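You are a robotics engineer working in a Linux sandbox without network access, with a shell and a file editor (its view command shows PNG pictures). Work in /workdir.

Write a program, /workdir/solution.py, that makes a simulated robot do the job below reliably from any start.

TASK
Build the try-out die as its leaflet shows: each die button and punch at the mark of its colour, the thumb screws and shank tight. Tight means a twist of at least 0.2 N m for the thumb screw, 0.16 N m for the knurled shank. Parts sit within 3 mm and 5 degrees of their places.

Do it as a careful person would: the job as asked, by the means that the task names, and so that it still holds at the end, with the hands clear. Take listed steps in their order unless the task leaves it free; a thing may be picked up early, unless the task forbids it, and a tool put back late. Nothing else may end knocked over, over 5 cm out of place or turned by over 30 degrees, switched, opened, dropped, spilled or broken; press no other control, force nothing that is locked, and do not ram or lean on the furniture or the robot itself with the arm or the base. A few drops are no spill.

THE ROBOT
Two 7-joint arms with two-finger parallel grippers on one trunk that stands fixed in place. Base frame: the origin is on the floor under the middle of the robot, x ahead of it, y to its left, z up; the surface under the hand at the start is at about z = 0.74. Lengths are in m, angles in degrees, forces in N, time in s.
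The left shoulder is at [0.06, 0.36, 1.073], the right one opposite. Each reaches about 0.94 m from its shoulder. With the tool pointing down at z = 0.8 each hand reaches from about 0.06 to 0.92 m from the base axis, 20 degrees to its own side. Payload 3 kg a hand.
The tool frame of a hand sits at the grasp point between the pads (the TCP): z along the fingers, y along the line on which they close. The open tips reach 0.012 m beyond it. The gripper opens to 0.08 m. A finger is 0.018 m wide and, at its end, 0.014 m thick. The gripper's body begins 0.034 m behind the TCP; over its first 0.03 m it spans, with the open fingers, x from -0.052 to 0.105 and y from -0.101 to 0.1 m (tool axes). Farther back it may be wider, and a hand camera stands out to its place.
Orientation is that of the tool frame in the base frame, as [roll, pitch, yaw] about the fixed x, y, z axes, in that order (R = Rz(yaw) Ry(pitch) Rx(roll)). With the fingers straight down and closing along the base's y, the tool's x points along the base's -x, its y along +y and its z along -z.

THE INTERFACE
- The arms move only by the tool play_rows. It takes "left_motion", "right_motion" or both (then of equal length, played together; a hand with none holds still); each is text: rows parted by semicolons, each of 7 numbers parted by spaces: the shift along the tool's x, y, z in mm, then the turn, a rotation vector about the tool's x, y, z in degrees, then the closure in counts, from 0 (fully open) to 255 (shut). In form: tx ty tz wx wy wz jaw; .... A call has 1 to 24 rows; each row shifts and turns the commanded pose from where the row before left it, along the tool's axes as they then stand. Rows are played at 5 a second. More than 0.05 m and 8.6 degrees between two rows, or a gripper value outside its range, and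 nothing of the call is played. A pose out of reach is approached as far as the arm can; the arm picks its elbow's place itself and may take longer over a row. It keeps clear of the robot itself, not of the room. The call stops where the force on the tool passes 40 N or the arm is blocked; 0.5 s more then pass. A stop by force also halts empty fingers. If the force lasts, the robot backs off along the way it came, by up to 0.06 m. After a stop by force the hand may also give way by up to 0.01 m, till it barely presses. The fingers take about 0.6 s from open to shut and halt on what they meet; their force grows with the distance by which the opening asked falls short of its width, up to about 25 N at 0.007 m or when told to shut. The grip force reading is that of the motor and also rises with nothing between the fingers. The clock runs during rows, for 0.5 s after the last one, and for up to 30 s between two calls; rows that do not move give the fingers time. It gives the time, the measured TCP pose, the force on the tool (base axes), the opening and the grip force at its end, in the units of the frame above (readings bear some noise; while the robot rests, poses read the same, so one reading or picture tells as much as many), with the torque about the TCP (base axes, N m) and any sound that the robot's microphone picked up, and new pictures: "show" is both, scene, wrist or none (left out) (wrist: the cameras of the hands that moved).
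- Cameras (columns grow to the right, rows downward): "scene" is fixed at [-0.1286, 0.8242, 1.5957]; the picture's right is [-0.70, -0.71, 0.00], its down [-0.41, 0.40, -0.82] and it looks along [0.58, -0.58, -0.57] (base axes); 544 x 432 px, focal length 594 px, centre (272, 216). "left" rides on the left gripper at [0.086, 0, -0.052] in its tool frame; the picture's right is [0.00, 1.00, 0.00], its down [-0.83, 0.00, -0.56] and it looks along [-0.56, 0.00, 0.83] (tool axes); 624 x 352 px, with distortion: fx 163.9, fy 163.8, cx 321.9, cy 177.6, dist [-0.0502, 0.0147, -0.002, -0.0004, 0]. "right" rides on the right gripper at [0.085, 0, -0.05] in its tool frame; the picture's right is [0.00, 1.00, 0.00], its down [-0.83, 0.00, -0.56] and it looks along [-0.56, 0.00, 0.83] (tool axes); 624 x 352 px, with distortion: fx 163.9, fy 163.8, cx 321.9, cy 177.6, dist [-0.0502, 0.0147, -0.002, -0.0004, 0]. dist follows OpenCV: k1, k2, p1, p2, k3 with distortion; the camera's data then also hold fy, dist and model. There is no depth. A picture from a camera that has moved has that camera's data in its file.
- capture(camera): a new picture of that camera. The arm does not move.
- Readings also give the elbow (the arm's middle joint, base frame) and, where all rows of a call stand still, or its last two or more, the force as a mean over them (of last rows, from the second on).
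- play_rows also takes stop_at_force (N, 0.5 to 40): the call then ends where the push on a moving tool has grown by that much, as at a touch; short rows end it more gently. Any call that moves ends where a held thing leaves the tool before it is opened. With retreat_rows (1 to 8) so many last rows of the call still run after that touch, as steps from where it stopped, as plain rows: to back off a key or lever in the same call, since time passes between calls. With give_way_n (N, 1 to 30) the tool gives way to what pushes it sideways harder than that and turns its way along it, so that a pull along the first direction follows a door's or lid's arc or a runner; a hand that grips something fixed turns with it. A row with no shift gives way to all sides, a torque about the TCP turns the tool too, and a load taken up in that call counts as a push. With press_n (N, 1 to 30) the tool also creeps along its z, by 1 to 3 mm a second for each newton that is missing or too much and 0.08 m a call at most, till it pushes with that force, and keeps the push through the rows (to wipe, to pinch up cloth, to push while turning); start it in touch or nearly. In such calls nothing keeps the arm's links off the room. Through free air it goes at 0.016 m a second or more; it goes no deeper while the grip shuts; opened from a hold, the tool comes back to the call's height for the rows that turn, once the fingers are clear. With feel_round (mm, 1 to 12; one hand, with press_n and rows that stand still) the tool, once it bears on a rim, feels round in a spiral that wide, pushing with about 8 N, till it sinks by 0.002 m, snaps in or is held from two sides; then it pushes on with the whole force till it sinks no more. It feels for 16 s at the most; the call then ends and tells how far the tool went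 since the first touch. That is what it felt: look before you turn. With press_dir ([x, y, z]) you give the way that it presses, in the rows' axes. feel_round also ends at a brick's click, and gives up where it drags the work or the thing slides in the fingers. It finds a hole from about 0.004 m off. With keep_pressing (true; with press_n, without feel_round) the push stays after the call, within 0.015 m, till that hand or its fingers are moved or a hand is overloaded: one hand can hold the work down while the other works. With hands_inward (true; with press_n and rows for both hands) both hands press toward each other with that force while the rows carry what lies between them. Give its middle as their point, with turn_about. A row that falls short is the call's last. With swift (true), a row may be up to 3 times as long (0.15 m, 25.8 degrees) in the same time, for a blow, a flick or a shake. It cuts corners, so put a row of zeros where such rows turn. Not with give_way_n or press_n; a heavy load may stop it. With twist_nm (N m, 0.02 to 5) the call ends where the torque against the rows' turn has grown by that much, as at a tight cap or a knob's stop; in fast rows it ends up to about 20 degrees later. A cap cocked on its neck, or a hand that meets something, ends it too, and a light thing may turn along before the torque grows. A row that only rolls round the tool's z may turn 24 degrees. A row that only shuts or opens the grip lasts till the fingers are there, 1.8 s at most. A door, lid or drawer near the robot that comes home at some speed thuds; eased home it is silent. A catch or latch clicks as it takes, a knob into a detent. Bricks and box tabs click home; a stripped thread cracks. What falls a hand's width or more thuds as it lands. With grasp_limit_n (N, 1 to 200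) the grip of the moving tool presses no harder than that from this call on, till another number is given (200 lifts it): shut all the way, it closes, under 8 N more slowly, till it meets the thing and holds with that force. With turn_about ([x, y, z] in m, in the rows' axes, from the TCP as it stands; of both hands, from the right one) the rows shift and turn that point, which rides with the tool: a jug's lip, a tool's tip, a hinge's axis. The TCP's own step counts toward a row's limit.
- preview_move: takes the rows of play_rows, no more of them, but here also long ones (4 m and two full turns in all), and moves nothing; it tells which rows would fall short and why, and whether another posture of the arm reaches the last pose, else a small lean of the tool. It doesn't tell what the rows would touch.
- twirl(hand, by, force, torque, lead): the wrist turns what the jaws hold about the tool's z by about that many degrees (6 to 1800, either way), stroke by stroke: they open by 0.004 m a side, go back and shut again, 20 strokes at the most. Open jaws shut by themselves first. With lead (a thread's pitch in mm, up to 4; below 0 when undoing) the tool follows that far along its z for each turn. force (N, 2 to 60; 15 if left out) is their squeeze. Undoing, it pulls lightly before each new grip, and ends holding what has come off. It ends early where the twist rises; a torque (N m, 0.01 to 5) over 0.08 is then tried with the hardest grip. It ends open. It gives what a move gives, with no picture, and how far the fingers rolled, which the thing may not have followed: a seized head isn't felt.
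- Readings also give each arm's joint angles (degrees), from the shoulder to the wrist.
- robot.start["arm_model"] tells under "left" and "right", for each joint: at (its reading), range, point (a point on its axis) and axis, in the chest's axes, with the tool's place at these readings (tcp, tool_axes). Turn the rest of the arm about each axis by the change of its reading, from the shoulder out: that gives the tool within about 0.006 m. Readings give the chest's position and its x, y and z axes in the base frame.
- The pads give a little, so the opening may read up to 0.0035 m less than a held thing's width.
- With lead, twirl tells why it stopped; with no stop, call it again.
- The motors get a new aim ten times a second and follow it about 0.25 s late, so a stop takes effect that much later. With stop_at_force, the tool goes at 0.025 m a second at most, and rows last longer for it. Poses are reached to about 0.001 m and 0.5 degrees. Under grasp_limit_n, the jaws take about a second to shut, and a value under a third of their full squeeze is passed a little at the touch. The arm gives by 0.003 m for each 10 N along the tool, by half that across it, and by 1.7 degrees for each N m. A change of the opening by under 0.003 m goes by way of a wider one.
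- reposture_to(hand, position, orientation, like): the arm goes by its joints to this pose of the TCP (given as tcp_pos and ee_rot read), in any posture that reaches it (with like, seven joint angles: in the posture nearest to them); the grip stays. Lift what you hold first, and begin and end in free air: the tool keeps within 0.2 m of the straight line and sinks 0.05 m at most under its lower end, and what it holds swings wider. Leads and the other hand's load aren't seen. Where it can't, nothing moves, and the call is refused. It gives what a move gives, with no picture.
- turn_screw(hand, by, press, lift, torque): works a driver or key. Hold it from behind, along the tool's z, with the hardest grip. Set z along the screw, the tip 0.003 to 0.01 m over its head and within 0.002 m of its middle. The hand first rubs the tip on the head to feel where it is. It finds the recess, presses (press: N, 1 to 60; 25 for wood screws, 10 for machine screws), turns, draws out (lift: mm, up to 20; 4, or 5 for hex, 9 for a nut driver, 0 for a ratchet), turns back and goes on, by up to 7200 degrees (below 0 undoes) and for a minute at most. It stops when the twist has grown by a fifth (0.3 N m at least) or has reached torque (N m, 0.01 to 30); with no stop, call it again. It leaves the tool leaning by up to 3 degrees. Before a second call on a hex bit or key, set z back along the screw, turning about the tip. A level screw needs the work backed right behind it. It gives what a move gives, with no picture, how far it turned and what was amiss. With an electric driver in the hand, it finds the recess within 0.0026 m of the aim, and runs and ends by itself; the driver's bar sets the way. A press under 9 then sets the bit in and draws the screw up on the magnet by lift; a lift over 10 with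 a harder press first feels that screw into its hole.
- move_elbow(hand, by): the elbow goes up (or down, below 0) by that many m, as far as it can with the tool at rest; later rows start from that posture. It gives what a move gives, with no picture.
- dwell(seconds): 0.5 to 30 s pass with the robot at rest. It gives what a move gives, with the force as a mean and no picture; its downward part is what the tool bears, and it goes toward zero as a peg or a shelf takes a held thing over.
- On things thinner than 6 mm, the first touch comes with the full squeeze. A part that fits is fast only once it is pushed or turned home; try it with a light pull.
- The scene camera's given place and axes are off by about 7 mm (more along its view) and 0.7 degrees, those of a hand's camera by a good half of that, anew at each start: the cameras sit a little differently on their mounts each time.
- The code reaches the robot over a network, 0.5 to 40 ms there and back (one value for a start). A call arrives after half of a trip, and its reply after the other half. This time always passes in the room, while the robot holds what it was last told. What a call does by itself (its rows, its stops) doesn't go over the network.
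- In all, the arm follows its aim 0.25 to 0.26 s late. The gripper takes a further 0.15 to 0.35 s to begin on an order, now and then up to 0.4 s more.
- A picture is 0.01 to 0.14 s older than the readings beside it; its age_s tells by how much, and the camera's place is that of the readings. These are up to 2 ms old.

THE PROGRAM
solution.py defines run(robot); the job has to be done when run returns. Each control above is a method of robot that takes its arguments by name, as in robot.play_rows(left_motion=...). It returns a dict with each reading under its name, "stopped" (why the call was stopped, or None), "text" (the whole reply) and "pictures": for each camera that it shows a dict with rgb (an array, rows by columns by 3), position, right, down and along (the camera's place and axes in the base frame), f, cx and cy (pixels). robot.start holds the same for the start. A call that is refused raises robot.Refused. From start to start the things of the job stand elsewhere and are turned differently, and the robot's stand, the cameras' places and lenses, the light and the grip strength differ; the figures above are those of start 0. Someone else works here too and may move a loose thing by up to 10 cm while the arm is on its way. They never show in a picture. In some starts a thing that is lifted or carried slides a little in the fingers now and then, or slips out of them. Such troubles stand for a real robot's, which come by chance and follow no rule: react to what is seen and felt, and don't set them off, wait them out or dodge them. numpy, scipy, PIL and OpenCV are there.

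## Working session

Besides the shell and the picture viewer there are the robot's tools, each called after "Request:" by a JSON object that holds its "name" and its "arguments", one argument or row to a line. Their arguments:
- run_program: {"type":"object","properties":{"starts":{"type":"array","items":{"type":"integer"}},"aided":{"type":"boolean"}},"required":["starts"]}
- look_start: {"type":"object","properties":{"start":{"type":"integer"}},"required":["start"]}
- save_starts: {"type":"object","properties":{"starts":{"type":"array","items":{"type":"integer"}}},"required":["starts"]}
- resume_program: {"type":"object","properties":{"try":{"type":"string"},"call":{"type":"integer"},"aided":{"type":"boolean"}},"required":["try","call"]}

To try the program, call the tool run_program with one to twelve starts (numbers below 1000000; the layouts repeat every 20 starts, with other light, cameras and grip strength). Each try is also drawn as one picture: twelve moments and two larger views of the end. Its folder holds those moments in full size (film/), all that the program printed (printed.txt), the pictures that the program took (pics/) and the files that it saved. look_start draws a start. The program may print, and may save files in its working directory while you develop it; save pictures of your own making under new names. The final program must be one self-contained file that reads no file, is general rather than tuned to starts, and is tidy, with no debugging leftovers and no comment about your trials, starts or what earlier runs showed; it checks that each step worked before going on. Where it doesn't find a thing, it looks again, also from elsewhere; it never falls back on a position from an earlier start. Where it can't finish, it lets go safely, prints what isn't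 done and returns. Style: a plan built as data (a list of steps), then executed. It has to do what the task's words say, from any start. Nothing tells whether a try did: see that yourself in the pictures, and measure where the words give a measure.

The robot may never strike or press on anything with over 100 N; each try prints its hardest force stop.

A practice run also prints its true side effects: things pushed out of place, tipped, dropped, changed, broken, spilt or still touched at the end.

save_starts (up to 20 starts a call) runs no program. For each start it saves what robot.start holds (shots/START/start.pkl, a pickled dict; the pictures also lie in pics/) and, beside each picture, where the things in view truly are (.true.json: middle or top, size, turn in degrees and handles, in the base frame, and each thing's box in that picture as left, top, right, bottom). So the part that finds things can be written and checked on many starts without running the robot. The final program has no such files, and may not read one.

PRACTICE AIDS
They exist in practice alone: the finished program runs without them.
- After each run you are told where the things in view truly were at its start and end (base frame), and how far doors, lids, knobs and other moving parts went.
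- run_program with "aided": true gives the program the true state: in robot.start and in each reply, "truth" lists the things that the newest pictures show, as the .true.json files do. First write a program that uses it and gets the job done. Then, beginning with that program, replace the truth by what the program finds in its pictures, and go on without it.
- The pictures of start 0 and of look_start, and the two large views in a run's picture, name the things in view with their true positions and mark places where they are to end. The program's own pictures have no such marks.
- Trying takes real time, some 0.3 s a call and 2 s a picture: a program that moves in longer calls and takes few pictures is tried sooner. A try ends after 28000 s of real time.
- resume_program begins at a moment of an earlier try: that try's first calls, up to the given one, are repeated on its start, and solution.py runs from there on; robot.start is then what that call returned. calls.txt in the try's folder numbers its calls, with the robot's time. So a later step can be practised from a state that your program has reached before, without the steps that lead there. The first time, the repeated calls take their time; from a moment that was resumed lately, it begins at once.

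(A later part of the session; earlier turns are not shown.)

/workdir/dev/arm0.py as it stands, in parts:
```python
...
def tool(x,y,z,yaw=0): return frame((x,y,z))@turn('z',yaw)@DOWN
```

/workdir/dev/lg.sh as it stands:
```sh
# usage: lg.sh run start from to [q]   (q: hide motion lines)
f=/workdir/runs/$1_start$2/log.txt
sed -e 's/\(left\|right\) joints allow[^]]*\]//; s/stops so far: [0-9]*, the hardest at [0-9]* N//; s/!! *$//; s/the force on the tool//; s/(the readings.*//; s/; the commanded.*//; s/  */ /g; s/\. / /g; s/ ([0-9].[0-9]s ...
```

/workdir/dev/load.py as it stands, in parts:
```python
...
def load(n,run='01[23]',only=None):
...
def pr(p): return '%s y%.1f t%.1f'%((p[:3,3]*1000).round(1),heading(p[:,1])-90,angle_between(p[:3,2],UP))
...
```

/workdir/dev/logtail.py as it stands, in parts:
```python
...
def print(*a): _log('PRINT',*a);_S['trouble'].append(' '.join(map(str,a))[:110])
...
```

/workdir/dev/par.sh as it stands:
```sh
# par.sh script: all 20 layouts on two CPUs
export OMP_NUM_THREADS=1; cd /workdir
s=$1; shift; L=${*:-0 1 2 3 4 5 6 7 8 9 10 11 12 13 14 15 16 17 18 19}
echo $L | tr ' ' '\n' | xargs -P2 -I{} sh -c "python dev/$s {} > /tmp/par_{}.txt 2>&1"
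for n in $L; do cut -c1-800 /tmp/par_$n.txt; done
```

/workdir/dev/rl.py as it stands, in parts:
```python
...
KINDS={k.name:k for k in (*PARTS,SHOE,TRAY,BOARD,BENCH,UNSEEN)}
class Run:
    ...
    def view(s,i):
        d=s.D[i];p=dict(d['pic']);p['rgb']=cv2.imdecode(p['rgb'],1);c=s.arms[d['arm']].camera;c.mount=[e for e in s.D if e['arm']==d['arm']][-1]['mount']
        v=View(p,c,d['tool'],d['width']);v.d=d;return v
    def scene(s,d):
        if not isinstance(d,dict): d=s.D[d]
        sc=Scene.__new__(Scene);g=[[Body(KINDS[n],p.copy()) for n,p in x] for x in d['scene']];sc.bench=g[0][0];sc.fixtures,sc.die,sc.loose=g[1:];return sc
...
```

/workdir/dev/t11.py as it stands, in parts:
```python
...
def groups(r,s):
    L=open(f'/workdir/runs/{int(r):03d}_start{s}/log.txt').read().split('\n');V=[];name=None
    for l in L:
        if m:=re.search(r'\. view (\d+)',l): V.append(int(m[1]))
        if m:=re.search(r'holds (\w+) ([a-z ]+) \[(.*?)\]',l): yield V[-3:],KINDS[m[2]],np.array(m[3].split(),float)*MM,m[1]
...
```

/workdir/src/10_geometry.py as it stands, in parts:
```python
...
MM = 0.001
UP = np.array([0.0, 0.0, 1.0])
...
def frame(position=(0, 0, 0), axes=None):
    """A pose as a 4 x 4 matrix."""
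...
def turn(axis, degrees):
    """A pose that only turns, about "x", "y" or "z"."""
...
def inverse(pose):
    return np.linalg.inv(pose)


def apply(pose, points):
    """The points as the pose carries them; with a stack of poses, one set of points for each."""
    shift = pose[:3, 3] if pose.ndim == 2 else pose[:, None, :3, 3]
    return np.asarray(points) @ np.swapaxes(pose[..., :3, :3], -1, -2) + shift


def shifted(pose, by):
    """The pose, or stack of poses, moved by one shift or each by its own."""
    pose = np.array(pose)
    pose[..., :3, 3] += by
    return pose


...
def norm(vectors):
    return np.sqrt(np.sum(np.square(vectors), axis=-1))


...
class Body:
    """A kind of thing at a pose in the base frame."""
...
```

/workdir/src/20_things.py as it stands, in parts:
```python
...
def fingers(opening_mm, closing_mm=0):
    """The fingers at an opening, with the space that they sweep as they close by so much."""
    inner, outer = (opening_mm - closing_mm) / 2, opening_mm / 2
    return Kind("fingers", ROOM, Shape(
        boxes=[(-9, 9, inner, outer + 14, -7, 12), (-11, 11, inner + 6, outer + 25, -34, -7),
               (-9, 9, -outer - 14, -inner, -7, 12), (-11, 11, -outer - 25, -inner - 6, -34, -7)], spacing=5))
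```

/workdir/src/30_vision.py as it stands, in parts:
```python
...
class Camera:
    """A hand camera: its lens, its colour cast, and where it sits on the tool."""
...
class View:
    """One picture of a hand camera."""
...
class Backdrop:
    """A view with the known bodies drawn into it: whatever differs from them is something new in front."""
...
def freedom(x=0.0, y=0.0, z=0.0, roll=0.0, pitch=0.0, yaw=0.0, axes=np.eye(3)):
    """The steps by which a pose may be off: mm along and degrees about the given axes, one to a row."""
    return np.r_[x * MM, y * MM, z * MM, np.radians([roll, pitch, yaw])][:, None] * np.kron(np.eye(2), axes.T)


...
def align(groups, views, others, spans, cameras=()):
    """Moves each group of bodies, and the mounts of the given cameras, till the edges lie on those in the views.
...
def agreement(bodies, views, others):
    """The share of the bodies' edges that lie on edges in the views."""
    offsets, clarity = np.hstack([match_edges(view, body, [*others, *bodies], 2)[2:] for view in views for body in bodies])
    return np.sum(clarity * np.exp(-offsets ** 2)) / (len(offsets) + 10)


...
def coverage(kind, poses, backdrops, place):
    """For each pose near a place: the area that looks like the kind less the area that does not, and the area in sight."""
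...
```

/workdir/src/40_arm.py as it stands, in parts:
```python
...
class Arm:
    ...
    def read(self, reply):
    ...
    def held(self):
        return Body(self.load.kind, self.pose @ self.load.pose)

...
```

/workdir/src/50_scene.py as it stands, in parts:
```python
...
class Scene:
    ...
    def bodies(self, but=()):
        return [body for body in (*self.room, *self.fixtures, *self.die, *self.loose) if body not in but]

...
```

```bash
cd /workdir; export OMP_NUM_THREADS=1; cat > /tmp/a.py <<'E'
exec(open('/workdir/dev/rl.py').read())
import re
n=collections.Counter()
for f in sorted(glob.glob('/workdir/runs/0[12][0-9]_start*/views.pkl')):
    r,s=re.search(r'(\d+)_start(\d+)',f).groups()
    if int(r)<18 or r=='022': continue
    F=open(f,'rb');pickle.load(F);i=-1
    while 1:
        try: d=pickle.load(F)
        except Exception: break
        if 'pic' not in d: continue
        i+=1
        if not d['load'] or not d['truth']: continue
        k=KINDS[d['load'][0]];b=Body(k,d['tool']@d['load'][1]);T=[t for t in d['truth'] if t['name']==k.name]
        if not T: continue
        t=min(T,key=lambda t:norm(b.middle-t['centre']));e=(t['centre']-b.middle)@d['tool'][:3,:3]/MM;dt=min(abs(b.tilt-t['tilt']),abs(180-b.tilt-t['tilt']) if k.ends_alike else 999);n[k.name]+=1
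        if norm(e)>1.8 or dt>3: print(r,s,i,k.name,e.round(1),'T%.0f/%d'%(b.tilt,t['tilt']),'hold',pr(d['load'][1]))
print(n)
E
python /tmp/a.py
```

```text
018 33 83 brass collar [ 3.  -0.5 -0.6] T0/1 hold [-3.8  0.1 16.6] y0.0 t179.2
018 33 126 die spring [-2.4 -0.5  1. ] T0/0 hold [-26.4   0.    9.3] y0.0 t100.0
018 33 144 punch plate [-0.2 -0.2  3.7] T0/1 hold [0.  0.  8.3] y0.0 t180.0
018 33 162 black punch [0.  0.3 2.5] T0/0 hold [-0.2  0.  58. ] y0.0 t180.0
018 36 47 silver die button [ 3.2 -0.3 -1.1] T1/1 hold [-3.8  0.  19.6] y-0.0 t179.4
018 36 56 brass collar [ 3.7  0.1 -0.5] T0/1 hold [-3.7  0.  16. ] y0.0 t179.2
018 36 110 gold punch [ 3.7  0.3 -0.6] T0/0 hold [-57.7   0.   19.9] y-0.0 t99.1
018 36 161 thumb screw [ 3.4  0.1 -1. ] T0/1 hold [-3.5  0.1 41. ] y-0.0 t179.4
018 37 151 thumb screw [2.5 1.1 0.3] T1/2 hold [-38.2   0.   22.8] y0.0 t109.8
018 37 159 thumb screw [ 2.7 -0.1 -0.8] T0/9 hold [-0.2  0.  42.4] y0.0 t180.0
018 37 160 thumb screw [ 2.   0.1 -1.2] T0/9 hold [-0.2  0.  42.4] y0.0 t180.0
018 41 168 knurled shank [ 0.1 -0.2 -2.4] T0/0 hold [-0.4  0.  33.9] y0.0 t180.0
018 41 169 knurled shank [ 3.3  0.6 -1.2] T0/0 hold [-4.1 -0.  33.6] y0.0 t179.6
018 45 39 gold die button [ 3.7  0.  -1. ] T0/0 hold [-3.4  0.  19.6] y-0.0 t179.7
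018 45 57 silver die button [ 3.3  0.3 -1.1] T0/0 hold [-3.7  0.1 20.2] y0.0 t179.8
018 45 66 brass collar [ 3.3  0.3 -0.9] T0/1 hold [-2.8  0.1 15.7] y0.0 t179.3
018 45 75 brass collar [ 3.2  0.4 -1.1] T0/1 hold [-2.7  0.1 15.8] y0.0 t179.0
018 45 140 silver punch [ 2.6  0.8 -0.3] T2/9 hold [-0.5  0.  58.6] y0.0 t180.0
018 45 141 silver punch [10.2  0.9 -0.6] T0/8 hold [-8.5  0.1 59.4] y-0.0 t178.8
018 50 92 die spring [ 1.6 -0.  -0.6] T180/5 hold [-12.9  -0.   -0.6] y0.3 t44.7
018 50 137 top plate [-0.1 -0.1  2. ] T0/0 hold [ 0.1  0.  14.1] y0.0 t180.0
018 50 146 thumb screw [ 2.9 -0.2 -1.7] T0/2 hold [-3.4 -0.1 41.1] y-0.0 t179.7
019 46 92 guide plate [-0.7 -0.3  2.7] T0/0 hold [-0.5  0.   8. ] y0.0 t170.0
019 54 95 guide plate [-0.4 -0.6  4.7] T0/0 hold [-1.   0.   7.3] y-180.0 t170.0
019 54 140 punch plate [ 1.6 -0.2 -0.3] T3/26 hold [ 0.6  0.  11. ] y0.0 t180.0
019 54 141 punch plate [ 1.1 -0.5 -0.6] T0/23 hold [ 0.6  0.  11. ] y0.0 t180.0
019 54 142 punch plate [ 0.6 -0.3 -1.1] T0/25 hold [ 0.6  0.  11. ] y0.0 t180.0
019 54 143 punch plate [0.2 0.  0.1] T0/26 hold [ 1.3  0.  10.4] y-0.1 t178.7
019 54 144 punch plate [ 0.3  0.3 -0.1] T0/28 hold [ 1.3  0.  10.4] y-0.1 t178.7
019 54 145 punch plate [-0.5 -0.9  6.7] T3/87 hold [ 1.7  0.5 11.5] y0.6 t177.3
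019 54 146 punch plate [11.6 -0.6  6.9] T3/93 hold [-10.6   0.4  11.8] y0.6 t177.6
019 54 147 punch plate [13.9 -0.6  6.9] T3/93 hold [-10.6   0.4  11.8] y0.6 t177.6
019 54 148 punch plate [13.1 -0.   6.5] T3/93 hold [-10.6   0.4  11.8] y0.6 t177.6
019 70 156 thumb screw [ 1.1 -0.3  3. ] T87/73 hold [-9.1  0.   4.5] y0.0 t90.0
019 70 157 thumb screw [1.1 0.2 3.9] T90/76 hold [-9.1  0.   4.5] y0.0 t90.0
019 70 162 thumb screw [ 0.6 -0.6  3.5] T88/74 hold [-36.9   0.    4.8] y0.0 t90.0
019 70 163 thumb screw [0.6 0.1 3.6] T0/14 hold [-36.9   0.    4.8] y0.0 t90.0
019 70 171 thumb screw [ 0.7 -0.3  3.7] T88/73 hold [-37.2   0.    4.2] y0.0 t90.0
019 70 172 thumb screw [0.1 0.2 4. ] T0/15 hold [-37.2   0.    4.2] y0.0 t90.0
019 70 180 thumb screw [ 1.3 -1.3  4.3] T88/72 hold [-36.3   0.   11. ] y0.0 t100.0
019 70 181 thumb screw [ 1.2 -1.   3.6] T0/15 hold [-36.3   0.   11. ] y0.0 t100.0
021 68 113 die spring [-0.   0.3 13.6] T0/0 hold [-0.4  0.  26.4] y0.0 t180.0
021 68 114 die spring [-0.5 -0.4  7.6] T0/0 hold [-0.5  0.  32.5] y0.0 t180.0
021 68 150 silver punch [ 1.  -0.5  2. ] T0/3 hold [-55.5   0.    8. ] y0.0 t90.0
021 71 164 thumb screw [-0.2  0.1  3.6] T0/0 hold [ 0.8  0.  39.7] y0.0 t180.0
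021 71 165 thumb screw [-0.5 -0.9 11.2] T0/2 hold [ 0.8  0.  39.7] y0.0 t180.0
021 73 193 thumb screw [-0.   0.   3.5] T0/0 hold [ 0.5  0.  39.7] y0.0 t180.0
021 73 194 thumb screw [0.4 0.  2.2] T0/1 hold [ 0.5  0.  39.7] y0.0 t180.0
021 74 81 die spring [ 0.6 -0.1  1.9] T0/1 hold [-0.4  0.  28.7] y0.0 t180.0
021 74 138 top plate [-1.3 -0.   1.9] T0/1 hold [ 0.1  0.  13.7] y0.0 t180.0
021 76 40 black die button [-0.  -0.1  6.1] T0/1 hold [ 0.6  0.  19.3] y0.0 t180.0
021 77 169 thumb screw [-4.  -0.5 -0.4] T0/8 hold [ 5.7  0.  39.6] y0.0 t170.0
021 77 170 thumb screw [-3.7 -0.5 -0.5] T0/8 hold [ 5.7  0.  39.6] y0.0 t170.0
021 77 178 thumb screw [ 0.8  0.  -0.3] T55/60 hold [28.1  0.  28.8] y0.0 t130.0
021 77 179 thumb screw [ 0.8  0.4 -0.4] T0/6 hold [28.1  0.  28.8] y0.0 t130.0
021 78 54 silver die button [0.8 0.4 2.3] T1/0 hold [ 0.2  0.  19.5] y0.0 t180.0
021 85 137 top plate [ 0.7 -0.1 17.2] T0/0 hold [-0.5  0.  14.5] y0.0 t180.0
021 85 138 top plate [ 0.9 -0.  16.6] T0/0 hold [-0.5  0.  14.5] y0.0 t180.0
021 85 139 top plate [ 0.6 -0.2 16.5] T0/0 hold [-0.5  0.  14.5] y0.0 t180.0
021 85 140 top plate [ 1.   0.5 16.7] T0/0 hold [-0.6 -0.  15.4] y0.0 t177.9
021 85 141 top plate [-1.3  0.2 16.2] T0/0 hold [ 3.4 -0.  15.5] y0.1 t175.7
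021 85 142 top plate [-1.5  0.4 16. ] T0/0 hold [ 3.4 -0.  15.5] y0.1 t175.7
023 103 48 brass collar [-0.3 -0.1  2.3] T0/0 hold [-0.5  0.  15.4] y0.0 t180.0
023 103 93 punch plate [ 6.7  0.4 -1.1] T0/2 hold [-3.4 -0.  11.9] y-0.0 t149.2
023 104 72 guide plate [-0.1 -0.7  4. ] T0/0 hold [-0.4  0.   7.8] y0.0 t170.0
023 105 125 silver punch [ 3.8  0.1 -0.1] T3/9 hold [-0.6  0.  58.1] y0.0 t180.0
023 105 126 silver punch [ 3.4 -0.5 -0.1] T0/7 hold [-0.6  0.  58.1] y0.0 t180.0
023 105 127 silver punch [ 19.9  -1.4 -24.4] T0/61 hold [-0.6 -0.  64.7] y0.0 t180.0
023 105 136 top plate [0.7 0.1 1.8] T0/0 hold [-0.5  0.  14.1] y0.0 t180.0
023 105 153 thumb screw [0.2 0.1 0.8] T91/94 hold [36.2  0.  14.4] y0.0 t100.0
023 106 65 silver die button [3.  0.2 0.3] T0/1 hold [16.   0.   8.8] y0.0 t90.0
023 106 121 die spring [ 0.7  0.  15.4] T0/1 hold [ 0.6  0.  25.8] y0.0 t180.0
Counter({'die spring': 134, 'brass collar': 133, 'thumb screw': 119, 'black die button': 72, 'gold punch': 71, 'punch plate': 70, 'gold die button': 69, 'silver punch': 69, 'silver die button': 68, 'guide plate': 63, 'top plate': 62, 'black punch': 60, 'knurled shank': 10})
```

```bash
cd /workdir; export OMP_NUM_THREADS=1; cat > dev/t14a.py <<'E'
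# caches the in-hand views of aided runs
exec(open('/workdir/dev/rl.py').read())
import re,os
os.makedirs('/tmp/ih',exist_ok=True)
for n in sys.argv[1:]:
    r,s=n.split('_');R=Run(r,s)
    for i,d in enumerate(R.D):
        if not d['load'] or not d['truth']: continue
        k=KINDS[d['load'][0]];b=Body(k,d['tool']@d['load'][1]);T=[t for t in d['truth'] if t['name']==k.name]
        if not T or not k.is_round: continue
        t=min(T,key=lambda t:norm(b.middle-t['centre']));e=norm(t['centre']-b.middle)/MM;dt=min(abs(b.tilt-t['tilt']),abs(180-b.tilt-t['tilt']) if k.ends_alike else 999)
        good=e<1.3 and dt<2;bad=e>1.8 or dt>3
        if (good and int(r)>20 and (not k.stands or i%4==0)) or (bad and (int(r)>18 or dt>3)):
            v=R.view(i);c=v.camera;pickle.dump(dict(d={a:b for a,b in d.items() if a!='pic'},light=v.light.astype('f2'),colours=(v.colours*255).astype('u1'),sheens=(v.sheens*255).astype('u1'),cam={a:b for a,b in c.__dict__.items()},truth=t),open(f'/tmp/ih/{"g" if good else "b"}_{r}_{s}_{i}_{k.name.replace(" ","-")}.pkl','wb'))
E
time sh dev/par.sh t14a.py 18_37 18_45 19_70 21_68 21_71 21_73 21_74 21_76 21_77 21_78 23_98 23_103 23_105 23_106 23_109 23_101; ls /tmp/ih | wc -l; du -sh /tmp/ih; df -h /tmp | tail -1
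```

```text
194
1.3G	/tmp/ih
/dev/vda        252G   14G   68G  17% /
real	0m43.421s
user	1m16.528s
sys	0m3.924s
```

```bash
cd /workdir; export OMP_NUM_THREADS=1; cat > dev/t14.py <<'E'
# in-hand estimate on cached views: part N of 2
exec(open('/workdir/dev/rl.py').read())
exec(open('/tmp/m.py').read())
def get(f):
    c=pickle.load(open(f,'rb'));d=c['d'];cam=Camera.__new__(Camera);cam.__dict__=c['cam'];v=View.__new__(View);v.camera,v.tool=cam,d['tool'];v.fingers=Body(fingers(round(d['width']/MM)),v.tool)
    v.light=c['light'].astype('f');v.colours=(c['colours']/np.float32(255));v.sheens=(c['sheens']/np.float32(255));return v,d,Run.scene(None,d),c['truth']
if __name__=='__main__':
  part=int(sys.argv[1]);res=[]
  for f in sorted(glob.glob('/tmp/ih/*.pkl'))[part::2]:
    v,d,S,t=get(f);k=KINDS[d['load'][0]];P=d['tool']@d['load'][1];name=f[8:-4]
    if name[0]=='b':
        q=Body(k,estimate(S,Body(k,P),v));print(name,'before',((t['centre']-apply(P,k.shape.middle))@v.tool[:3,:3]/MM).round(1),'after',((t['centre']-q.middle)@v.tool[:3,:3]/MM).round(1),'T%.0f/%d'%(q.tilt,t['tilt']));continue
    c=v.tool@frame(UP*.006)
    for tag,Q in [('same',P),('slid',shifted(P,UP*.004))]+[(f'p{a}',c@turn('y',a)@inverse(c)@P) for a in(-8,8) if not k.stands]:
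        e=norm(apply(estimate(S,Body(k,Q),v),k.shape.low*UP)-apply(P,k.shape.low*UP))/MM;res.append((k.name if not k.stands else 'other',tag,e,name))
  pickle.dump(res,open(f'/tmp/res{part}.pkl','wb'))
E
cat > dev/t14b.py <<'E'
import pickle,numpy as np,collections
R=sum((pickle.load(open(f'/tmp/res{i}.pkl','rb')) for i in(0,1)),[]);D=collections.defaultdict(list)
for k,t,e,n in R: D[k,t].append((e,n))
for k in sorted(D): e=np.array([x[0] for x in D[k]]);print(k,len(e),'med %.1f'%np.median(e),'>2.5:',(e>2.5).sum(),[(round(float(a),1),n[2:].rsplit('_',1)[0]) for a,n in sorted(D[k])[::-1][:4] if a>2.5])
E
cat > /tmp/m.py <<'E'
def estimate(self,held,view):
    kind,across=held.kind,view.tool[:3,1]
    backdrops=[Backdrop(view,self.bodies())]
    pivot=apply(held.pose,UP*np.clip(apply(inverse(held.pose),view.tool[:3,3])[2],4*MM,kind.shape.high[2]-4*MM))
    hinge=frame(pivot,view.tool[:3,:3])
    swings=[0] if kind.stands else np.sinh(np.linspace(-3,3,21))*9
    poses=np.array([hinge@turn("y",swing)@inverse(hinge)@shifted(held.pose,-UP*slide*MM) for swing in swings for slide in range(0,17 if kind.stands else 7,2)])
    def rated(pose):
        trial=Body(kind,pose);free=freedom(0.1,0.1,0.5)
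        if not kind.stands: free[4]=np.radians(1)*np.r_[np.cross(across,trial.middle-pivot),across]
        align([([trial],free)],[view],[],(2,1.5,1.5))
        return max(coverage(kind,trial.pose[None],backdrops,pivot)[0][0],0)*agreement([trial],[view],[]),trial.pose
    best=max(map(rated,poses[np.argsort(-coverage(kind,poses,backdrops,pivot)[0])[:20]]),key=lambda o:o[0])
    now=rated(held.pose)
    pose=best[1] if best[0]>1.15*now[0] else now[1]
    ends=[kind.shape.low*UP,kind.shape.high*UP]
    return pose if norm(apply(pose,ends)-apply(held.pose,ends)).max()>2.5*MM else held.pose
E
time sh dev/par.sh t14.py 0 1; python dev/t14b.py
```

```text
b_18_37_159_thumb-screw before [ 2.7 -0.1 -0.8] after [ 2.7 -0.1 -0.8] T0/9
b_18_45_140_silver-punch before [ 2.6  0.8 -0.3] after [6.7 0.8 0.1] T7/9
b_19_70_156_thumb-screw before [ 1.1 -0.3  3. ] after [ 1.1 -0.3  3. ] T87/73
b_19_70_162_thumb-screw before [ 0.6 -0.6  3.5] after [-2.5 -0.6 -5.7] T51/74
b_19_70_171_thumb-screw before [ 0.7 -0.3  3.7] after [ 0.7 -0.3  3.7] T88/73
b_19_70_180_thumb-screw before [ 1.3 -1.3  4.3] after [ 1.3 -1.3  4.3] T88/72
b_21_68_113_die-spring before [-0.   0.3 13.6] after [0.  0.2 1.7] T0/0
b_21_68_150_silver-punch before [ 1.  -0.5  2. ] after [ 2.9 -0.6 -0.4] T5/3
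b_21_71_165_thumb-screw before [-0.5 -0.9 11.2] after [-9.8 -0.9  9.5] T26/2
b_21_73_194_thumb-screw before [0.4 0.  2.2] after [ 3.8  0.1 -1.6] T9/1
b_21_76_40_black-die-button before [-0.  -0.1  6.1] after [-0.  -0.1  1.7] T0/1
b_21_77_170_thumb-screw before [-3.7 -0.5 -0.5] after [ 2.  -0.5 -0.1] T19/8
b_21_77_179_thumb-screw before [ 0.8  0.4 -0.4] after [ 9.9  0.4 -5.9] T36/6
b_23_103_48_brass-collar before [-0.3 -0.1  2.3] after [-0.3 -0.1  2.3] T0/0
b_23_105_126_silver-punch before [ 3.4 -0.5 -0.1] after [ 0.9 -0.6  0.1] T6/7
b_23_105_153_thumb-screw before [0.2 0.1 0.8] after [0.2 0.1 0.8] T91/94
b_23_106_65_silver-die-button before [3.  0.2 0.3] after [3.  0.2 0.3] T0/1
b_18_37_160_thumb-screw before [ 2.   0.1 -1.2] after [ 2.   0.1 -1.2] T0/9
b_18_45_141_silver-punch before [10.2  0.9 -0.6] after [-3.8  1.  -3.5] T27/8
b_19_70_157_thumb-screw before [1.1 0.2 3.9] after [1.  0.2 2.8] T84/76
b_19_70_163_thumb-screw before [0.6 0.1 3.6] after [0.6 0.1 3.6] T0/14
b_19_70_172_thumb-screw before [0.1 0.2 4. ] after [3.9 0.2 0.8] T9/15
b_19_70_181_thumb-screw before [ 1.2 -1.   3.6] after [ 5.1 -1.   1.9] T3/15
b_21_68_114_die-spring before [-0.5 -0.4  7.6] after [-0.5 -0.4  1.7] T0/0
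b_21_71_164_thumb-screw before [-0.2  0.1  3.6] after [ 1.1  0.1 -0. ] T3/0
b_21_73_193_thumb-screw before [-0.   0.   3.5] after [ 2.2 -0.  -2.3] T6/0
b_21_74_81_die-spring before [ 0.6 -0.1  1.9] after [ 0.6 -0.1  1.9] T0/1
b_21_77_169_thumb-screw before [-4.  -0.5 -0.4] after [ 3.6 -0.4  0. ] T26/8
b_21_77_178_thumb-screw before [ 0.8  0.  -0.3] after [15.1  0.  -7.6] T6/60
b_21_78_54_silver-die-button before [0.8 0.4 2.3] after [0.8 0.4 2.3] T1/0
b_23_105_125_silver-punch before [ 3.8  0.1 -0.1] after [ 3.8  0.1 -0.1] T3/9
b_23_105_127_silver-punch before [ 19.9  -1.4 -24.4] after [  0.7  -1.4 -15.7] T49/61
b_23_106_121_die-spring before [ 0.7  0.  15.4] after [ 0.6 -0.1  1.5] T0/1
('black punch', 'p-8') 26 med 2.6 >2.5: 13 [(12.5, '21_73_157'), (9.7, '21_77_58'), (8.2, '21_77_134'), (7.8, '23_103_111')]
('black punch', 'p8') 26 med 1.5 >2.5: 7 [(11.1, '21_77_58'), (11.1, '21_77_59'), (11.1, '21_73_157'), (8.3, '23_109_163')]
('black punch', 'same') 26 med 0.0 >2.5: 6 [(12.6, '21_73_157'), (9.1, '21_77_58'), (9.0, '21_77_59'), (8.9, '23_105_117')]
('black punch', 'slid') 26 med 2.5 >2.5: 13 [(13.0, '21_73_157'), (9.5, '23_105_116'), (9.4, '21_77_58'), (9.3, '23_105_117')]
('gold punch', 'p-8') 35 med 1.4 >2.5: 11 [(8.0, '23_106_170'), (8.0, '23_106_171'), (7.9, '21_76_121'), (7.3, '23_109_140')]
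('gold punch', 'p8') 35 med 1.6 >2.5: 11 [(11.1, '21_73_147'), (10.9, '23_106_170'), (10.7, '23_106_171'), (9.8, '21_76_120')]
('gold punch', 'same') 35 med 0.0 >2.5: 5 [(12.3, '23_106_171'), (9.2, '21_73_147'), (5.3, '21_76_121'), (4.0, '23_106_164')]
('gold punch', 'slid') 35 med 2.7 >2.5: 19 [(9.7, '23_106_171'), (9.5, '21_73_147'), (5.4, '21_76_121'), (5.3, '23_106_170')]
('other', 'same') 38 med 0.0 >2.5: 1 [(3.9, '23_109_84')]
('other', 'slid') 38 med 1.3 >2.5: 17 [(4.0, '23_98_72'), (4.0, '23_106_88'), (4.0, '23_106_80'), (4.0, '23_106_112')]
('silver punch', 'p-8') 26 med 7.3 >2.5: 18 [(32.8, '21_68_156'), (20.0, '21_77_143'), (17.8, '23_98_153'), (17.6, '23_98_152')]
('silver punch', 'p8') 26 med 2.9 >2.5: 13 [(26.2, '21_68_156'), (16.0, '23_98_152'), (13.4, '23_98_153'), (10.7, '21_77_143')]
('silver punch', 'same') 26 med 0.0 >2.5: 7 [(46.6, '21_77_143'), (13.3, '23_98_153'), (13.2, '23_98_152'), (8.6, '21_76_153')]
('silver punch', 'slid') 26 med 2.5 >2.5: 13 [(13.9, '23_98_153'), (9.7, '21_77_143'), (6.5, '21_77_142'), (5.3, '23_106_159')]
('thumb screw', 'p-8') 36 med 4.7 >2.5: 33 [(59.0, '21_77_161'), (47.5, '21_74_156'), (45.4, '21_76_171'), (14.7, '21_74_155')]
('thumb screw', 'p8') 36 med 4.3 >2.5: 20 [(58.4, '21_74_155'), (49.5, '21_77_161'), (20.6, '23_101_185'), (13.9, '23_109_199')]
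('thumb screw', 'same') 36 med 0.0 >2.5: 11 [(55.3, '21_77_161'), (13.6, '21_74_155'), (13.4, '23_98_171'), (9.3, '23_109_199')]
('thumb screw', 'slid') 36 med 4.0 >2.5: 25 [(58.3, '21_77_161'), (17.3, '23_109_199'), (13.8, '21_68_174'), (13.4, '23_98_171')]
real	0m59.722s
user	1m46.899s
sys	0m5.146s
```

```bash
cd /workdir; cat dev/t12.py; sh dev/lg.sh 023 107 1195 1272 | grep -v "view\|find_die"; sh dev/lg.sh 023 106 462 545 | grep -v "view\|find_die\|BLOCKED"
```

```text
# replays went_down
exec(open('/workdir/dev/rl.py').read())
import re,builtins
for n in sys.argv[1:]:
    r,s=n.split('_');R=Run(r,s);V=[];o=[];M=[];t0=time.process_time()
    def max(*a,**k):
        x=builtins.max(*a,**k)
        if isinstance(a[0],map): M.append(x*1e6)
        return x
    for l in open(f'/workdir/runs/{int(r):03d}_start{s}/log.txt'):
        if m:=re.search(r'\. view (\d+)',l): V.append(int(m[1]))
        if m:=re.search(r'went_down (\w+) ([a-z ]+) \[(.*?)\] y(\S+)',l):
            sc=R.scene(V[-1]);k=KINDS[m[2]];p=min((b for b in sc.loose+sc.die if b.kind is k),key=lambda b:norm(b.pose[:3,3]-np.array(m[3].split(),float)*MM));p.pose=frame(np.array(m[3].split(),float)*MM)@turn('z',float(m[4]));views=[R.view(i) for i in V[-3:]]
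            ok=sc.went_down(p,views);O=sc.bodies(but=[p]);bad=re.search(r'trueT (\d+)',l);bad=bad and 5<int(bad[1])<175
            o.append(f"{''.join(w[0] for w in k.name.split())} {M[-2]/builtins.max(M[-1],1):.2f} a{agreement([p],views,O):.2f} l{likeness(p,[Backdrop(v,O) for v in views]):.2f}"+('' if ok else ' NO')+(' BAD' if bad else ''))
    print(n,'%.0fs'%(time.process_time()-t0),' | '.join(o).replace('0.','.'),flush=True)
1199.5  play_ l 21 [623 98.9 808.8] F [0.3, -0.4, -0.1] w 39.1 [ 27 34 -2 114 16 28 -66.]
1201.5  play_ l 1 stop_=10 [621.8 100.7 807.1] F [-1.0, 0.0, 0.4] w 39.1
1203.8  play_ l 9 stop_=8 [621 100.6 775.8] F [-0.1, -0.2, -0.4] w 39.1
1204.5  play_ l 1 stop_=10 [621.9 99.9 778.1] F [0.0, -0.1, 0.3] w 39.1
1205.2  play_ l 1 stop_=10 [621.7 100.1 775.5] F [0.5, -0.2, 0.3] w 39.1
1206.0  play_ l 1 stop_=10 [622.4 101 777.9] F [0.1, -0.1, -0.2] w 39.1
1206.7  play_ l 1 stop_=10 [621.3 100.1 776.3] F [-0.5, 0.2, -0.7] w 39.1
1207.8  play_ l 1 [621.8 100.1 777 ] F [-0.5, -0.6, 0.6] w 23.7 [ 26 38 -1 113 16 25 -67.]
1210.3  play_ l 10 [622.2 99.8 806.1] F [0.0, -0.5, -0.6] w 23.7 [ 26 34 -2 114 15 28 -66.]
1211.3 lock_on thumb screw 0.35
1211.3 check_load thumb screw [621.8 101.3 769.1] y-77.2 t2.3 err [0 1.5 0.1] trueT 1 hold [ 6.5 0 36.5] y180.0 t170.0
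1211.3 put thumb screw
1217.3  play_ l 24 [625.5 -91.9 899.4] F [0.1, 0.7, -0.9] w 23.7 [ 26 51 20 68 -13 74 -161.]
1218.2  play_ l 2 [617.6 -97.3 897.2] F [1.2, -0.6, -1.9] w 23.7 [ 26 50 20 69 -14 74 -163.]
1219.2 lock_on thumb screw 0.33
1219.2 check_load thumb screw [617.6 -97.3 860.3] y150.8 t0.3 err [ 0.6 -0.4 0.3] trueT 2 hold [ 6.5 0 36.5] y180.0 t170.0
1219.2 confirm_die die shoe [616.3 -48.7 740 ] y-89.2 t0.0 err [-0.7 0.3 -0.5] trueT 0
1221.3  play_ l 5 stop_=10 [617 -97 885.8] F [-0.3, 0.2, 0.0] w 23.7
1223.4  play_ l 13 give_=2 stop_=10 [618.4 -98 882.7] F [0.1, -0.4, -0.2] w 23.7 !! stopped in row 8 (left hand): changed by as much as was asked
1224.9  play_ l 12 give_=2 stop_=10 [619.6 -98.7 882.2] F [0.7, -0.4, 1.8] w 23.7 !! stopped in row 6 (left hand): changed by as much as was asked
1225.6  play_ l 1 [616.9 -97.2 884.1] F [-0.7, -0.2, -0.6] w 23.7 [ 26 51 20 70 -15 72 -164.]
1242.7  play_ l 5 press=8 feel_=4 [619.6 -95.1 880.8] F [-0.7, 1.5, 6.9] w 23.8 !! the left tool went since the first touch: [0.0024, 0.0023, -0.0018]
1244.4  play_ l 11 give_=2 stop_=10 [621.4 -96.4 879.9] F [-0.6, -0.3, 0.9] w 23.8 !! stopped in row 7 (left hand): changed by as much as was asked
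1254.7  play_ l 5 press=8 feel_=8 [625.4 -95.1 872.3] F [0.8, -0.4, 2.2] w 23.7 !! the left tool went since the first touch: [0.0039, 0.0014, -0.0075] stopped in row 5 (l
1256.4  play_ l 6 give_=2 stop_=10 [626.8 -95.6 869.9] F [1.9, -1.2, 4.4] w 23.7
1256.4 lower True
1256.4 let_go
1257.9  play_ l 1 [626.9 -95.5 870 ] F [-0.1, 0.5, -0.3] w 34.0 [ 25 54 21 67 -16 72 -163.]
1260.0  play_ l 7 [628.1 -97.1 907.7] F [-0.2, -0.5, 0.1] w 34.0 [ 25 52 22 65 -15 75 -164.]
1260.0 holds True thumb screw [617.5 -97.1 828 ] y150.5 t0.0 err [ 0.5 -0.1 -32 ] trueT 2 off [0 0 0.]
1261.8  play_ l 1 [627.9 -97.5 907.4] F [-0.5, 0.2, -0.2] w 79.8 [ 25 52 22 65 -15 75 -163.]
1263.3  play_ l 5 [550.3 -79.3 916 ] F [-0.8, -0.6, -0.2] w 79.8 [ 22 31 22 101 -14 51 -144.]
1266.3  play_ l 6 [531.9 -46.7 916.1] F [0.6, -0.5, -0.1] w 79.8 [ 24 24 18 111 -10 46 -117.]
1269.5  play_ l 7 [646.8 -89 916.1] F [-0.3, -0.1, -0.3] w 79.8 [ 26 45 16 76 -13 61 -121.]
1270.5 went_down False thumb screw [617.3 -97.2 828 ] y150.5 t0.0 err [ 3.3 -9.2 -6 ] trueT 73
 462.3  play_ r 24 stop_=10 [ 480.8 112.2 1117.6] F [-0.3, 1.0, 0.5] w 30.4 !! right hand out of reach, approached as far as the arm can: row 1 (row 1: the arm would meet
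 463.1  play_ r 24 stop_=10 [ 480.8 112.2 1117.6] F [0.2, -0.3, 0.0] w 30.4 !! right hand out of reach, approached as far as the arm can: row 1 (row 1: the arm would meet
 463.8  play_ r 8 stop_=10 [ 480.8 112.1 1117.6] F [-0.6, -0.5, 0.1] w 30.4 !! right hand out of reach, approached as far as the arm can: row 1 (row 1: the arm would meet
 464.7  play_ r 24 stop_=10 [ 480.8 112.2 1117.6] F [-0.1, 0.0, -0.3] w 30.4 !! right hand out of reach, approached as far as the arm can: row 2 (row 2: the arm would mee
 465.5  play_ r 24 stop_=10 [ 480.8 112.2 1117.6] F [0.0, -0.6, -0.2] w 30.4 !! right hand out of reach, approached as far as the arm can: row 1 (row 1: the arm would mee
 466.2  play_ r 24 stop_=10 [ 480.8 112.2 1117.6] F [0.4, -0.3, -0.8] w 30.4 !! right hand out of reach, approached as far as the arm can: row 1 (row 1: the arm would mee
 466.9  play_ r 8 stop_=10 [ 480.8 112.2 1117.6] F [0.7, 0.3, 0.0] w 30.4 !! right hand out of reach, approached as far as the arm can: row 1 (row 1: the arm would meet t
 467.9  play_ r 24 stop_=10 [ 480.8 112.1 1117.6] F [-0.4, -0.6, 1.0] w 30.4 !! right hand out of reach, approached as far as the arm can: row 2 (row 2: the arm would mee
 468.6  play_ r 24 stop_=10 [ 480.8 112.2 1117.6] F [0.4, 1.0, -0.7] w 30.4 !! right hand out of reach, approached as far as the arm can: row 1 (row 1: the arm would meet
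 469.3  play_ r 24 stop_=10 [ 480.8 112.2 1117.6] F [0.0, -1.1, -0.4] w 30.4 !! right hand out of reach, approached as far as the arm can: row 1 (row 1: the arm would mee
 470.1  play_ r 8 stop_=10 [ 480.8 112.2 1117.6] F [0.2, 0.4, 0.7] w 30.4 !! right hand out of reach, approached as far as the arm can: row 1 (row 1: the arm would meet t
 471.0  play_ r 24 stop_=10 [ 480.8 112.1 1117.6] F [0.7, -0.3, -0.5] w 30.4 !! right hand out of reach, approached as far as the arm can: row 2 (row 2: the arm would mee
 471.8  play_ r 24 stop_=10 [ 480.8 112.2 1117.6] F [-0.1, 0.0, 0.0] w 30.4 !! right hand out of reach, approached as far as the arm can: row 1 (row 1: the arm would meet
 472.5  play_ r 24 stop_=10 [ 480.8 112.2 1117.6] F [0.3, -0.5, 1.0] w 30.4 !! right hand out of reach, approached as far as the arm can: row 1 (row 1: the arm would meet
 473.2  play_ r 8 stop_=10 [ 480.8 112.2 1117.6] F [-0.2, 1.0, 0.4] w 30.4 !! right hand out of reach, approached as far as the arm can: row 1 (row 1: the arm would meet 
 473.2 PRINT fit the silver die button: the right hand fell short
 473.2 recover
 475.1  play_ r 1 [ 480.6 112.5 1117.7] F [-0.3, -0.1, -0.1] w 79.6 [ 10 23 60 101 -69 87 -37.]
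 478.1  play_ r 12 [601.3 -17.2 888.9] F [-0.3, 0.0, -0.4] w 79.6 [-19 49 60 104 -49 58 -59.]
 479.7  move_ r 1 by=0.06051930826994134 [601.1 -17.2 888.7] F [-0.5, 0.6, 0.2] w 79.6
 482.7  play_ r 5 [686.2 -24.3 890.4] F [-0.6, 0.3, 0.3] w 79.6 [ 14 41 18 87 -14 54 -84.]
 489.5  play_ r 22 [ 359 -396.1 1074.4] F [-0.3, 0.1, 0.1] w 79.6 [ -6 -47 -1 159 -1 68 -6.]
 493.7  play_ l 17 [609.9 304.1 842.2] F [0.3, -0.4, 0.1] w 79.6 [-14 23 19 126 -14 32 16.]
 497.1  play_ l 7 [603.5 260.2 846.9] F [-0.2, 0.4, -0.4] w 79.6 [ 22 21 -14 133 -56 13 93.]
 500.4  play_ l 6 [574.3 373.6 847.6] F [0.5, 0.9, 0.9] w 79.6 [ -2 20 -11 138 -75 -9 64.]
 501.4 plan_transfer silver die button [530.7 304.1 748 ] y-84.1 t88.7 err [-0.3 0.1 0.3] trueT 90 left cost 5.5 lean 1 hold [16 0 8.5] y180.0 t90.0 out [ 0 0 30.]
 501.4 plan_transfer silver die button [530.7 304.1 748 ] y-84.1 t88.7 err [-0.3 0.1 0.3] trueT 90 left cost 6.6 lean 1 hold [12 0 8.5] y180.0 t90.0 out [ 0 0 30.]
 501.4 take silver die button
 511.6  play_ l 1 [574.1 373.1 847.4] F [-0.3, 0.1, -0.6] w 29.5 [ -2 20 -11 139 -75 -9 64.]
 517.0  play_ l 24 [535.4 304.7 786.1] F [-0.3, 0.0, 0.8] w 29.5 [ -40 30 39 138 -51 24 -136.]
 517.7  play_ l 1 [535.3 303 786.4] F [0.9, -0.1, 0.1] w 29.5 [ -40 31 40 137 -50 25 -138.]
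 519.0  move_ l 1 by=0.022177290563915486 [535 303.2 786.1] F [-0.1, -0.9, 0.8] w 29.5
 522.5  play_ l 8 stop_=8 [534.5 304.4 756.9] F [0.4, 0.3, 1.0] w 29.5
 523.6  play_ l 1 [534.5 304.3 756.9] F [0.2, 0.1, -0.1] w 14.6 [ -16 29 17 138 -33 15 -149.]
 526.2  play_ l 10 [535 304.9 785.7] F [0.5, 0.1, -0.2] w 14.6 [ -20 25 22 140 -29 18 -152.]
 527.2 lock_on silver die button 0.47
 527.2 check_load silver die button [551.2 304.8 777.2] y-4.7 t91.2 err [-0.8 -0.2 -0 ] trueT 90 hold [16 0 8.8] y180.0 t90.0
 527.2 put
 533.3  play_ l 24 [631.6 506 778.2] F [-1.0, 0.2, 0.1] w 14.6 [ -53 74 29 72 37 97 -137.]
 534.2  play_ l 2 [638.8 508.2 772.8] F [-0.4, -0.2, 0.0] w 14.5 [ -53 78 29 69 38 99 -136.]
 535.2 lock_on silver die button 0.19
 535.2 check_load silver die button [638.8 499.3 757 ] y-90.2 t0.1 err [-0.2 0.3 3 ] trueT 1 hold [16 0 8.8] y180.0 t90.0
 537.2  play_ l 5 stop_=10 [637.8 508.8 759.5] F [0.3, 0.0, 0.3] w 14.5
 538.6  play_ l 4 give_=2 stop_=10 [638.2 508.9 759 ] F [-1.1, 0.0, 6.0] w 14.5
 538.6 lower False
 538.6 let_go
 540.1  play_ l 1 [638 508.7 759 ] F [-0.5, 0.8, -0.1] w 24.8 [ -53 79 29 68 38 98 -137.]
 541.9  play_ l 5 [637.5 529.1 757.4] F [0.0, 0.2, -0.1] w 24.8 [ -53 82 29 62 37 101 -136.]
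 543.5  play_ l 1 [637.4 528.9 757.3] F [-0.1, 0.5, -0.5] w 79.8 [ -53 82 29 62 37 101 -136.]
```

```bash
cd /workdir; awk '$1>=425 && $1<=462.5' runs/023_start106/log.txt | grep -v "view\|find_die\|BLOCKED" | sed 's/  */ /g' | cut -c1-420 | tail -14; sh dev/lg.sh 023 107 1185 1199 | grep plan_; sh dev/lg.sh 023 109 1480 1690 | grep -v "view\|find_die\|BLOCKED"; grep twirl runs/023_start109/log.txt | sed 's/.*!!//' | cut -c1-330 | head -6
```

```text
 435.6 find_parts missing [] (1.8s)
 435.6 holds False silver die button [550.3 303.1 748. ] y171.0 t85.2 err [-0.7 -0.7 0.8] trueT 90 off [-100.9 356.7 -15.2] (0.0s)
 435.6 plan_transfer silver die button [550.3 303.1 748. ] y171.0 t85.2 err [-0.7 -0.7 0.8] trueT 90 right cost 11.1 lean 55 hold [ 8. 0. 23.9] y180.0 t150.0 out [ 0. 0. 30.] (4.5s)
 435.6 plan_transfer silver die button [550.3 303.1 748. ] y171.0 t85.2 err [-0.7 -0.7 0.8] trueT 90 left cost 5.1 lean 5 hold [-15.8 0. 9.8] y180.0 t100.0 out [ 0. 0. 30.] (1.3s)
 435.6 plan_transfer silver die button [550.3 303.1 748. ] y171.0 t85.2 err [-0.7 -0.7 0.8] trueT 90 left cost 7.3 lean 5 hold [16. 0. 7.] y180.0 t90.0 out [ 0. 0. 30.] (0.5s)
 435.6 take silver die button
 445.8 . play_ r 1 [ 359.9 -395.8 1073.6] F [-0.1, 0.3, -0.3] w 30.4 [-17. -47. 9. 159. 7. 68. -13.]
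 451.4 . play_ l 24 [ 390.7 381.5 1091.8] F [0.8, 0.6, -0.5] w 79.6 [-29. -44. 22. 152. 16. 70. -75.]
 453.7 . play_ l 9 [ 358.7 394.9 1072.9] F [-0.3, 0.0, 0.1] w 79.6 [-41. -54. 30. 158. 25. 73. -30.]
 455.0 . move_ l 1 by=0.032212843958335124 [ 359.3 394.4 1072.9] F [0.5, 0.1, -0.2] w 79.6
 459.9 . play_ r 24 [ 481.4 112.6 1118.7] F [0.9, -1.2, -1.1] w 30.4 [ 10. 23. 60. 101. -69. 87. -38.] !! right hand out of reach, approached as far as the arm can: row 20 (row 20: the arm would meet the other arm; short by 0.005 m and 1.0 degrees)
 460.6 . play_ r 15 [ 481.1 112.2 1118.7] F [-0.8, 0.1, 0.1] w 30.4 [ 10. 23. 60. 101. -69. 87. -37.] !! right hand out of reach, approached as far as the arm can: row 1 (row 1: the arm would meet the other arm; short by 0.029 m and 7.0 degrees)
 461.6 . play_ r 24 stop_=10 [ 480.8 112.2 1117.5] F [0.5, -0.2, -0.4] w 30.4 !! right hand out of reach, approached as far as the arm can: row 2 (row 2: the arm would meet the other arm; short by 0.005 m and 1.0 degrees)
 462.3 . play_ r 24 stop_=10 [ 480.8 112.2 1117.6] F [-0.3, 1.0, 0.5] w 30.4 !! right hand out of reach, approached as far as the arm can: row 1 (row 1: the arm would meet the other arm; short by 0.005 m and 1.0 degrees)
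1480.8  play_ l 8 stop_=8 [707.9 204.2 789.5] F [-0.1, -0.4, -0.4] w 38.6
1481.9  play_ l 1 [708 204.2 789.7] F [0.2, -0.1, -0.4] w 23.8 [ 8 43 6 98 -7 39 -149.]
1484.4  play_ l 10 [708.2 203.8 819 ] F [-1.0, 0.0, -0.6] w 23.8 [ 7 40 7 100 -7 41 -149.]
1485.4 lock_on thumb screw 0.47
1485.4 check_load thumb screw [708.7 204.1 781.4] y-166.8 t0.2 err [0.6 0.2 0.4] trueT 0 hold [ 0.3 0 37.7] y180.0 t180.0
1485.4 put thumb screw
1491.3  play_ l 24 [626.8 -6.4 899.8] F [-0.7, 0.2, -0.9] w 23.8 [ 17 34 18 97 -13 50 -162.]
1492.7  play_ l 4 [595.2 -13.1 899.4] F [0.4, -0.6, 0.5] w 23.8 [ 17 31 20 103 -13 48 -163.]
1493.7 check_load thumb screw [595.6 -13.6 861.9] y154.0 t0.2 err [ 0.6 -0.5 -0.1] trueT 0 hold [ 0.3 0 37.7] y180.0 t180.0
1493.7 confirm_die die shoe [599 -61.5 740 ] y-86.6 t0.0 err [-0 -0.5 -0.5] trueT 0
1495.8  play_ l 5 stop_=10 [594.6 -13.5 886 ] F [0.9, -0.1, 0.4] w 23.8
1496.5  play_ l 1 stop_=10 [594.5 -13.8 887 ] F [0.3, -0.2, -1.5] w 23.8
1499.7  play_ l 13 give_=2 stop_=10 [595.1 -13 866 ] F [3.3, 0.4, -0.4] w 23.8
1499.7 lower True
1499.7 let_go
1501.1  play_ l 1 [594.3 -13.2 865.8] F [0.2, 0.5, -0.1] w 33.5 [ 18 34 19 104 -15 45 -162.]
1503.4  play_ l 8 [595 -13.4 905.9] F [0.3, 0.2, -0.8] w 33.5 [ 17 30 20 103 -13 49 -163.]
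1503.4 holds True thumb screw [594.6 -13.7 828 ] y153.9 t0.0 err [ -0.4 -0.7 -34 ] trueT 0 off [0 0 0.]
1504.9  play_ l 1 [595 -13.4 906 ] F [-0.2, 0.9, -0.3] w 80.1 [ 17 30 20 103 -13 49 -163.]
1506.5  play_ l 5 [533.7 21 915.7] F [-0.1, 0.3, -0.3] w 80.1 [ 13 19 23 120 -11 43 -166.]
1509.8  play_ l 8 [508.7 36.3 916 ] F [0.0, -0.4, 0.1] w 80.1 [ 17 14 19 126 -7 40 -124.]
1513.0  play_ l 7 [623.7 -5.8 915.8] F [-1.1, 1.2, 0.5] w 80.1 [ 19 32 16 98 -11 52 -126.]
1514.1 went_down True thumb screw [596.1 -13.7 828 ] y153.9 t0.0 err [ 0.1 -0.7 0 ] trueT 0
1514.1 STEP tighten the thumb screw cpu 252
1528.7  play_ l 24 [ 411.3 395.1 1071.4] F [-0.2, -0.7, 0.5] w 80.1 [ -2 -35 -4 152 -2 63 -4.]
1529.8  play_ l 3 [ 358.6 394.8 1072.3] F [0.6, 0.4, -0.4] w 80.1 [ -2 -47 -4 159 -3 68 -4.]
1534.6  play_ r 20 [ 603.4 -109.3 897.2] F [-0.4, 0.2, -0.5] w 80.0 [ 8 23 18 117 -11 42 -43.]
1536.2  play_ r 1 [ 603.4 -109.6 897.2] F [-0.3, 0.5, -0.9] w 36.3 [ 7 23 18 117 -11 42 -43.]
1538.3  play_ r 8 stop_=10 [ 602 -110 868.5] F [-0.3, 0.3, 0.8] w 36.3
1539.0  play_ r 1 stop_=10 [ 601.7 -108.9 868.5] F [-0.5, 0.1, 0.0] w 36.3
1539.7  play_ r 1 stop_=10 [ 602.9 -109.8 868 ] F [-0.3, 0.8, 0.8] w 36.3
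1607.7  twirl r 1 by=1080 force=30 torqu=0.30000000000000004 lead=1.0 [ 602.3 -109.8 864.5] F [-0.3, -0.2, -0.8] w 38.1 !! fingers rolled: 1080.0 strokes: 7
1673.4  twirl r 1 by=1080 force=30 torqu=0.30000000000000004 lead=1.0 [ 602.5 -109.3 862.8] F [-0.4, -0.5, -0.6] w 38.1 !! fingers rolled: 900.0 strokes: 6
1675.4  twirl r 1 by=1080 force=30 torqu=0.30000000000000004 lead=1.0 [ 602.3 -109.2 862.9] F [-0.3, -0.3, 0.2] w 24.0 !! fingers rolled: 0.0 strokes: 0 stopped: the grip
1676.9  play_ r 1 [ 602.3 -109.3 862.9] F [0.3, -0.5, -0.3] w 79.7 [ 49 28 -25 117 18 38 119.]
1679.1  play_ r 6 [ 620.5 -177.7 920.1] F [0.3, 0.4, -0.3] w 79.7 [ 41 20 -23 118 11 44 86.]
1682.1  play_ r 6 [ 602.3 -208.9 919.8] F [0.1, 0.5, -0.2] w 79.7 [ 35 15 -20 124 8 42 55.]
1685.3  play_ r 7 [580.7 -88.8 920 ] F [1.0, -0.9, 0.2] w 79.7 [ 43 18 -16 118 7 44 68.]
1686.3 PRINT tighten the thumb screw: the thumb screw is not tight
1686.3 recover
 fingers rolled: 1080.0 strokes: 7
 fingers rolled: 900.0 strokes: 6
 fingers rolled: 0.0 strokes: 0 stopped: the grip shut on nothing
 fingers rolled: 219.0 strokes: 4 stopped: the twist at the wrist rose to the torque asked for
 fingers rolled: 1070.0 strokes: 7
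 fingers rolled: 900.0 strokes: 6
```

```bash
cd /workdir; grep twirl runs/023_start109/log.txt | sed -n 2,3p | sed 's/  */ /g'; for s in 98 99 101 102 105 106 107 109; do grep twirl runs/023_start$s/log.txt | sed 's/.*!! fingers rolled: //; s/\.0 strokes: /\//; s/ stopped: the twist at the wrist rose to the torque asked for/ OK/' | cut -c1-60 | tr '\n' '|'; echo; done; sh dev/lg.sh 023 109 1686 1800 q| cut -c1-150; sh dev/lg.sh 023 107 1170 1199 | grep plan_
```

```text
1673.4 . twirl r 1 by=1080 force=30 torqu=0.30000000000000004 lead=1.0 [ 602.5 -109.3 862.8] F [-0.4, -0.5, -0.6] w 38.1 !! fingers rolled: 900.0 strokes: 6
1675.4 . twirl r 1 by=1080 force=30 torqu=0.30000000000000004 lead=1.0 [ 602.3 -109.2 862.9] F [-0.3, -0.3, 0.2] w 24.0 !! fingers rolled: 0.0 strokes: 0 stopped: the grip shut on nothing
1070/7|900/6|226/4 OK|1070/7|900/6|209/4 OK|1022/8 OK|
1080/7|900/6|220/4 OK|1080/7|900/6|229/4 OK|1048/8 OK|
1080/7|910/6|184/4 OK|1070/7|900/6|219/4 OK|1032/8 OK|
1080/7|900/6|209/4 OK|1070/7|900/6|209/4 OK|1032/8 OK|
1080/7|900/6|199/4 OK|1080/7|900/6|209/5 OK|1035/8 OK|
1080/7|900/6|219/4 OK|1070/7|900/6|219/4 OK|1032/8 OK|
1080/7|900/6|222/4 OK|1070/7|900/6|208/4 OK|1032/8 OK|
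1080/7|900/6|0/0 stopped: the grip shut on nothing|219/4 OK|1070/7|900/6|209/4 OK|1032/8 OK|
1686.3 PRINT tighten the thumb screw: the thumb screw is not tight
1686.3 recover
1708.6 holds True thumb screw [ 602.6 -109.4 822 ] y-10.0 t0.0 err [ 0.6 -0.4 -0 ] trueT 0 off [ 0.5 0.1 -6 ]
1746.0  twirl r 1 by=1080 force=30 torqu=0.30000000000000004 lead=1.0 [ 602 -109 862.1] F [0.2, 0.0, -0.6] w 38.1 !! fingers rolled: 219.0 strokes: 4 
1758.5 went_down True thumb screw [ 602.1 -109.2 822 ] y93.2 t0.0 err [ 0.1 -0.2 0 ] trueT 0
1758.5 STEP tighten the thumb screw cpu 268
1182.6 plan_transfer thumb screw [621.2 101.8 740 ] y12.8 t2.3 err [-0.6 0.9 -0 ] trueT 0 left cost 0.5 lean 8 hold [ 6.4 0 36.4] y180.0 t170.0 out [ 0 0 30.]
```

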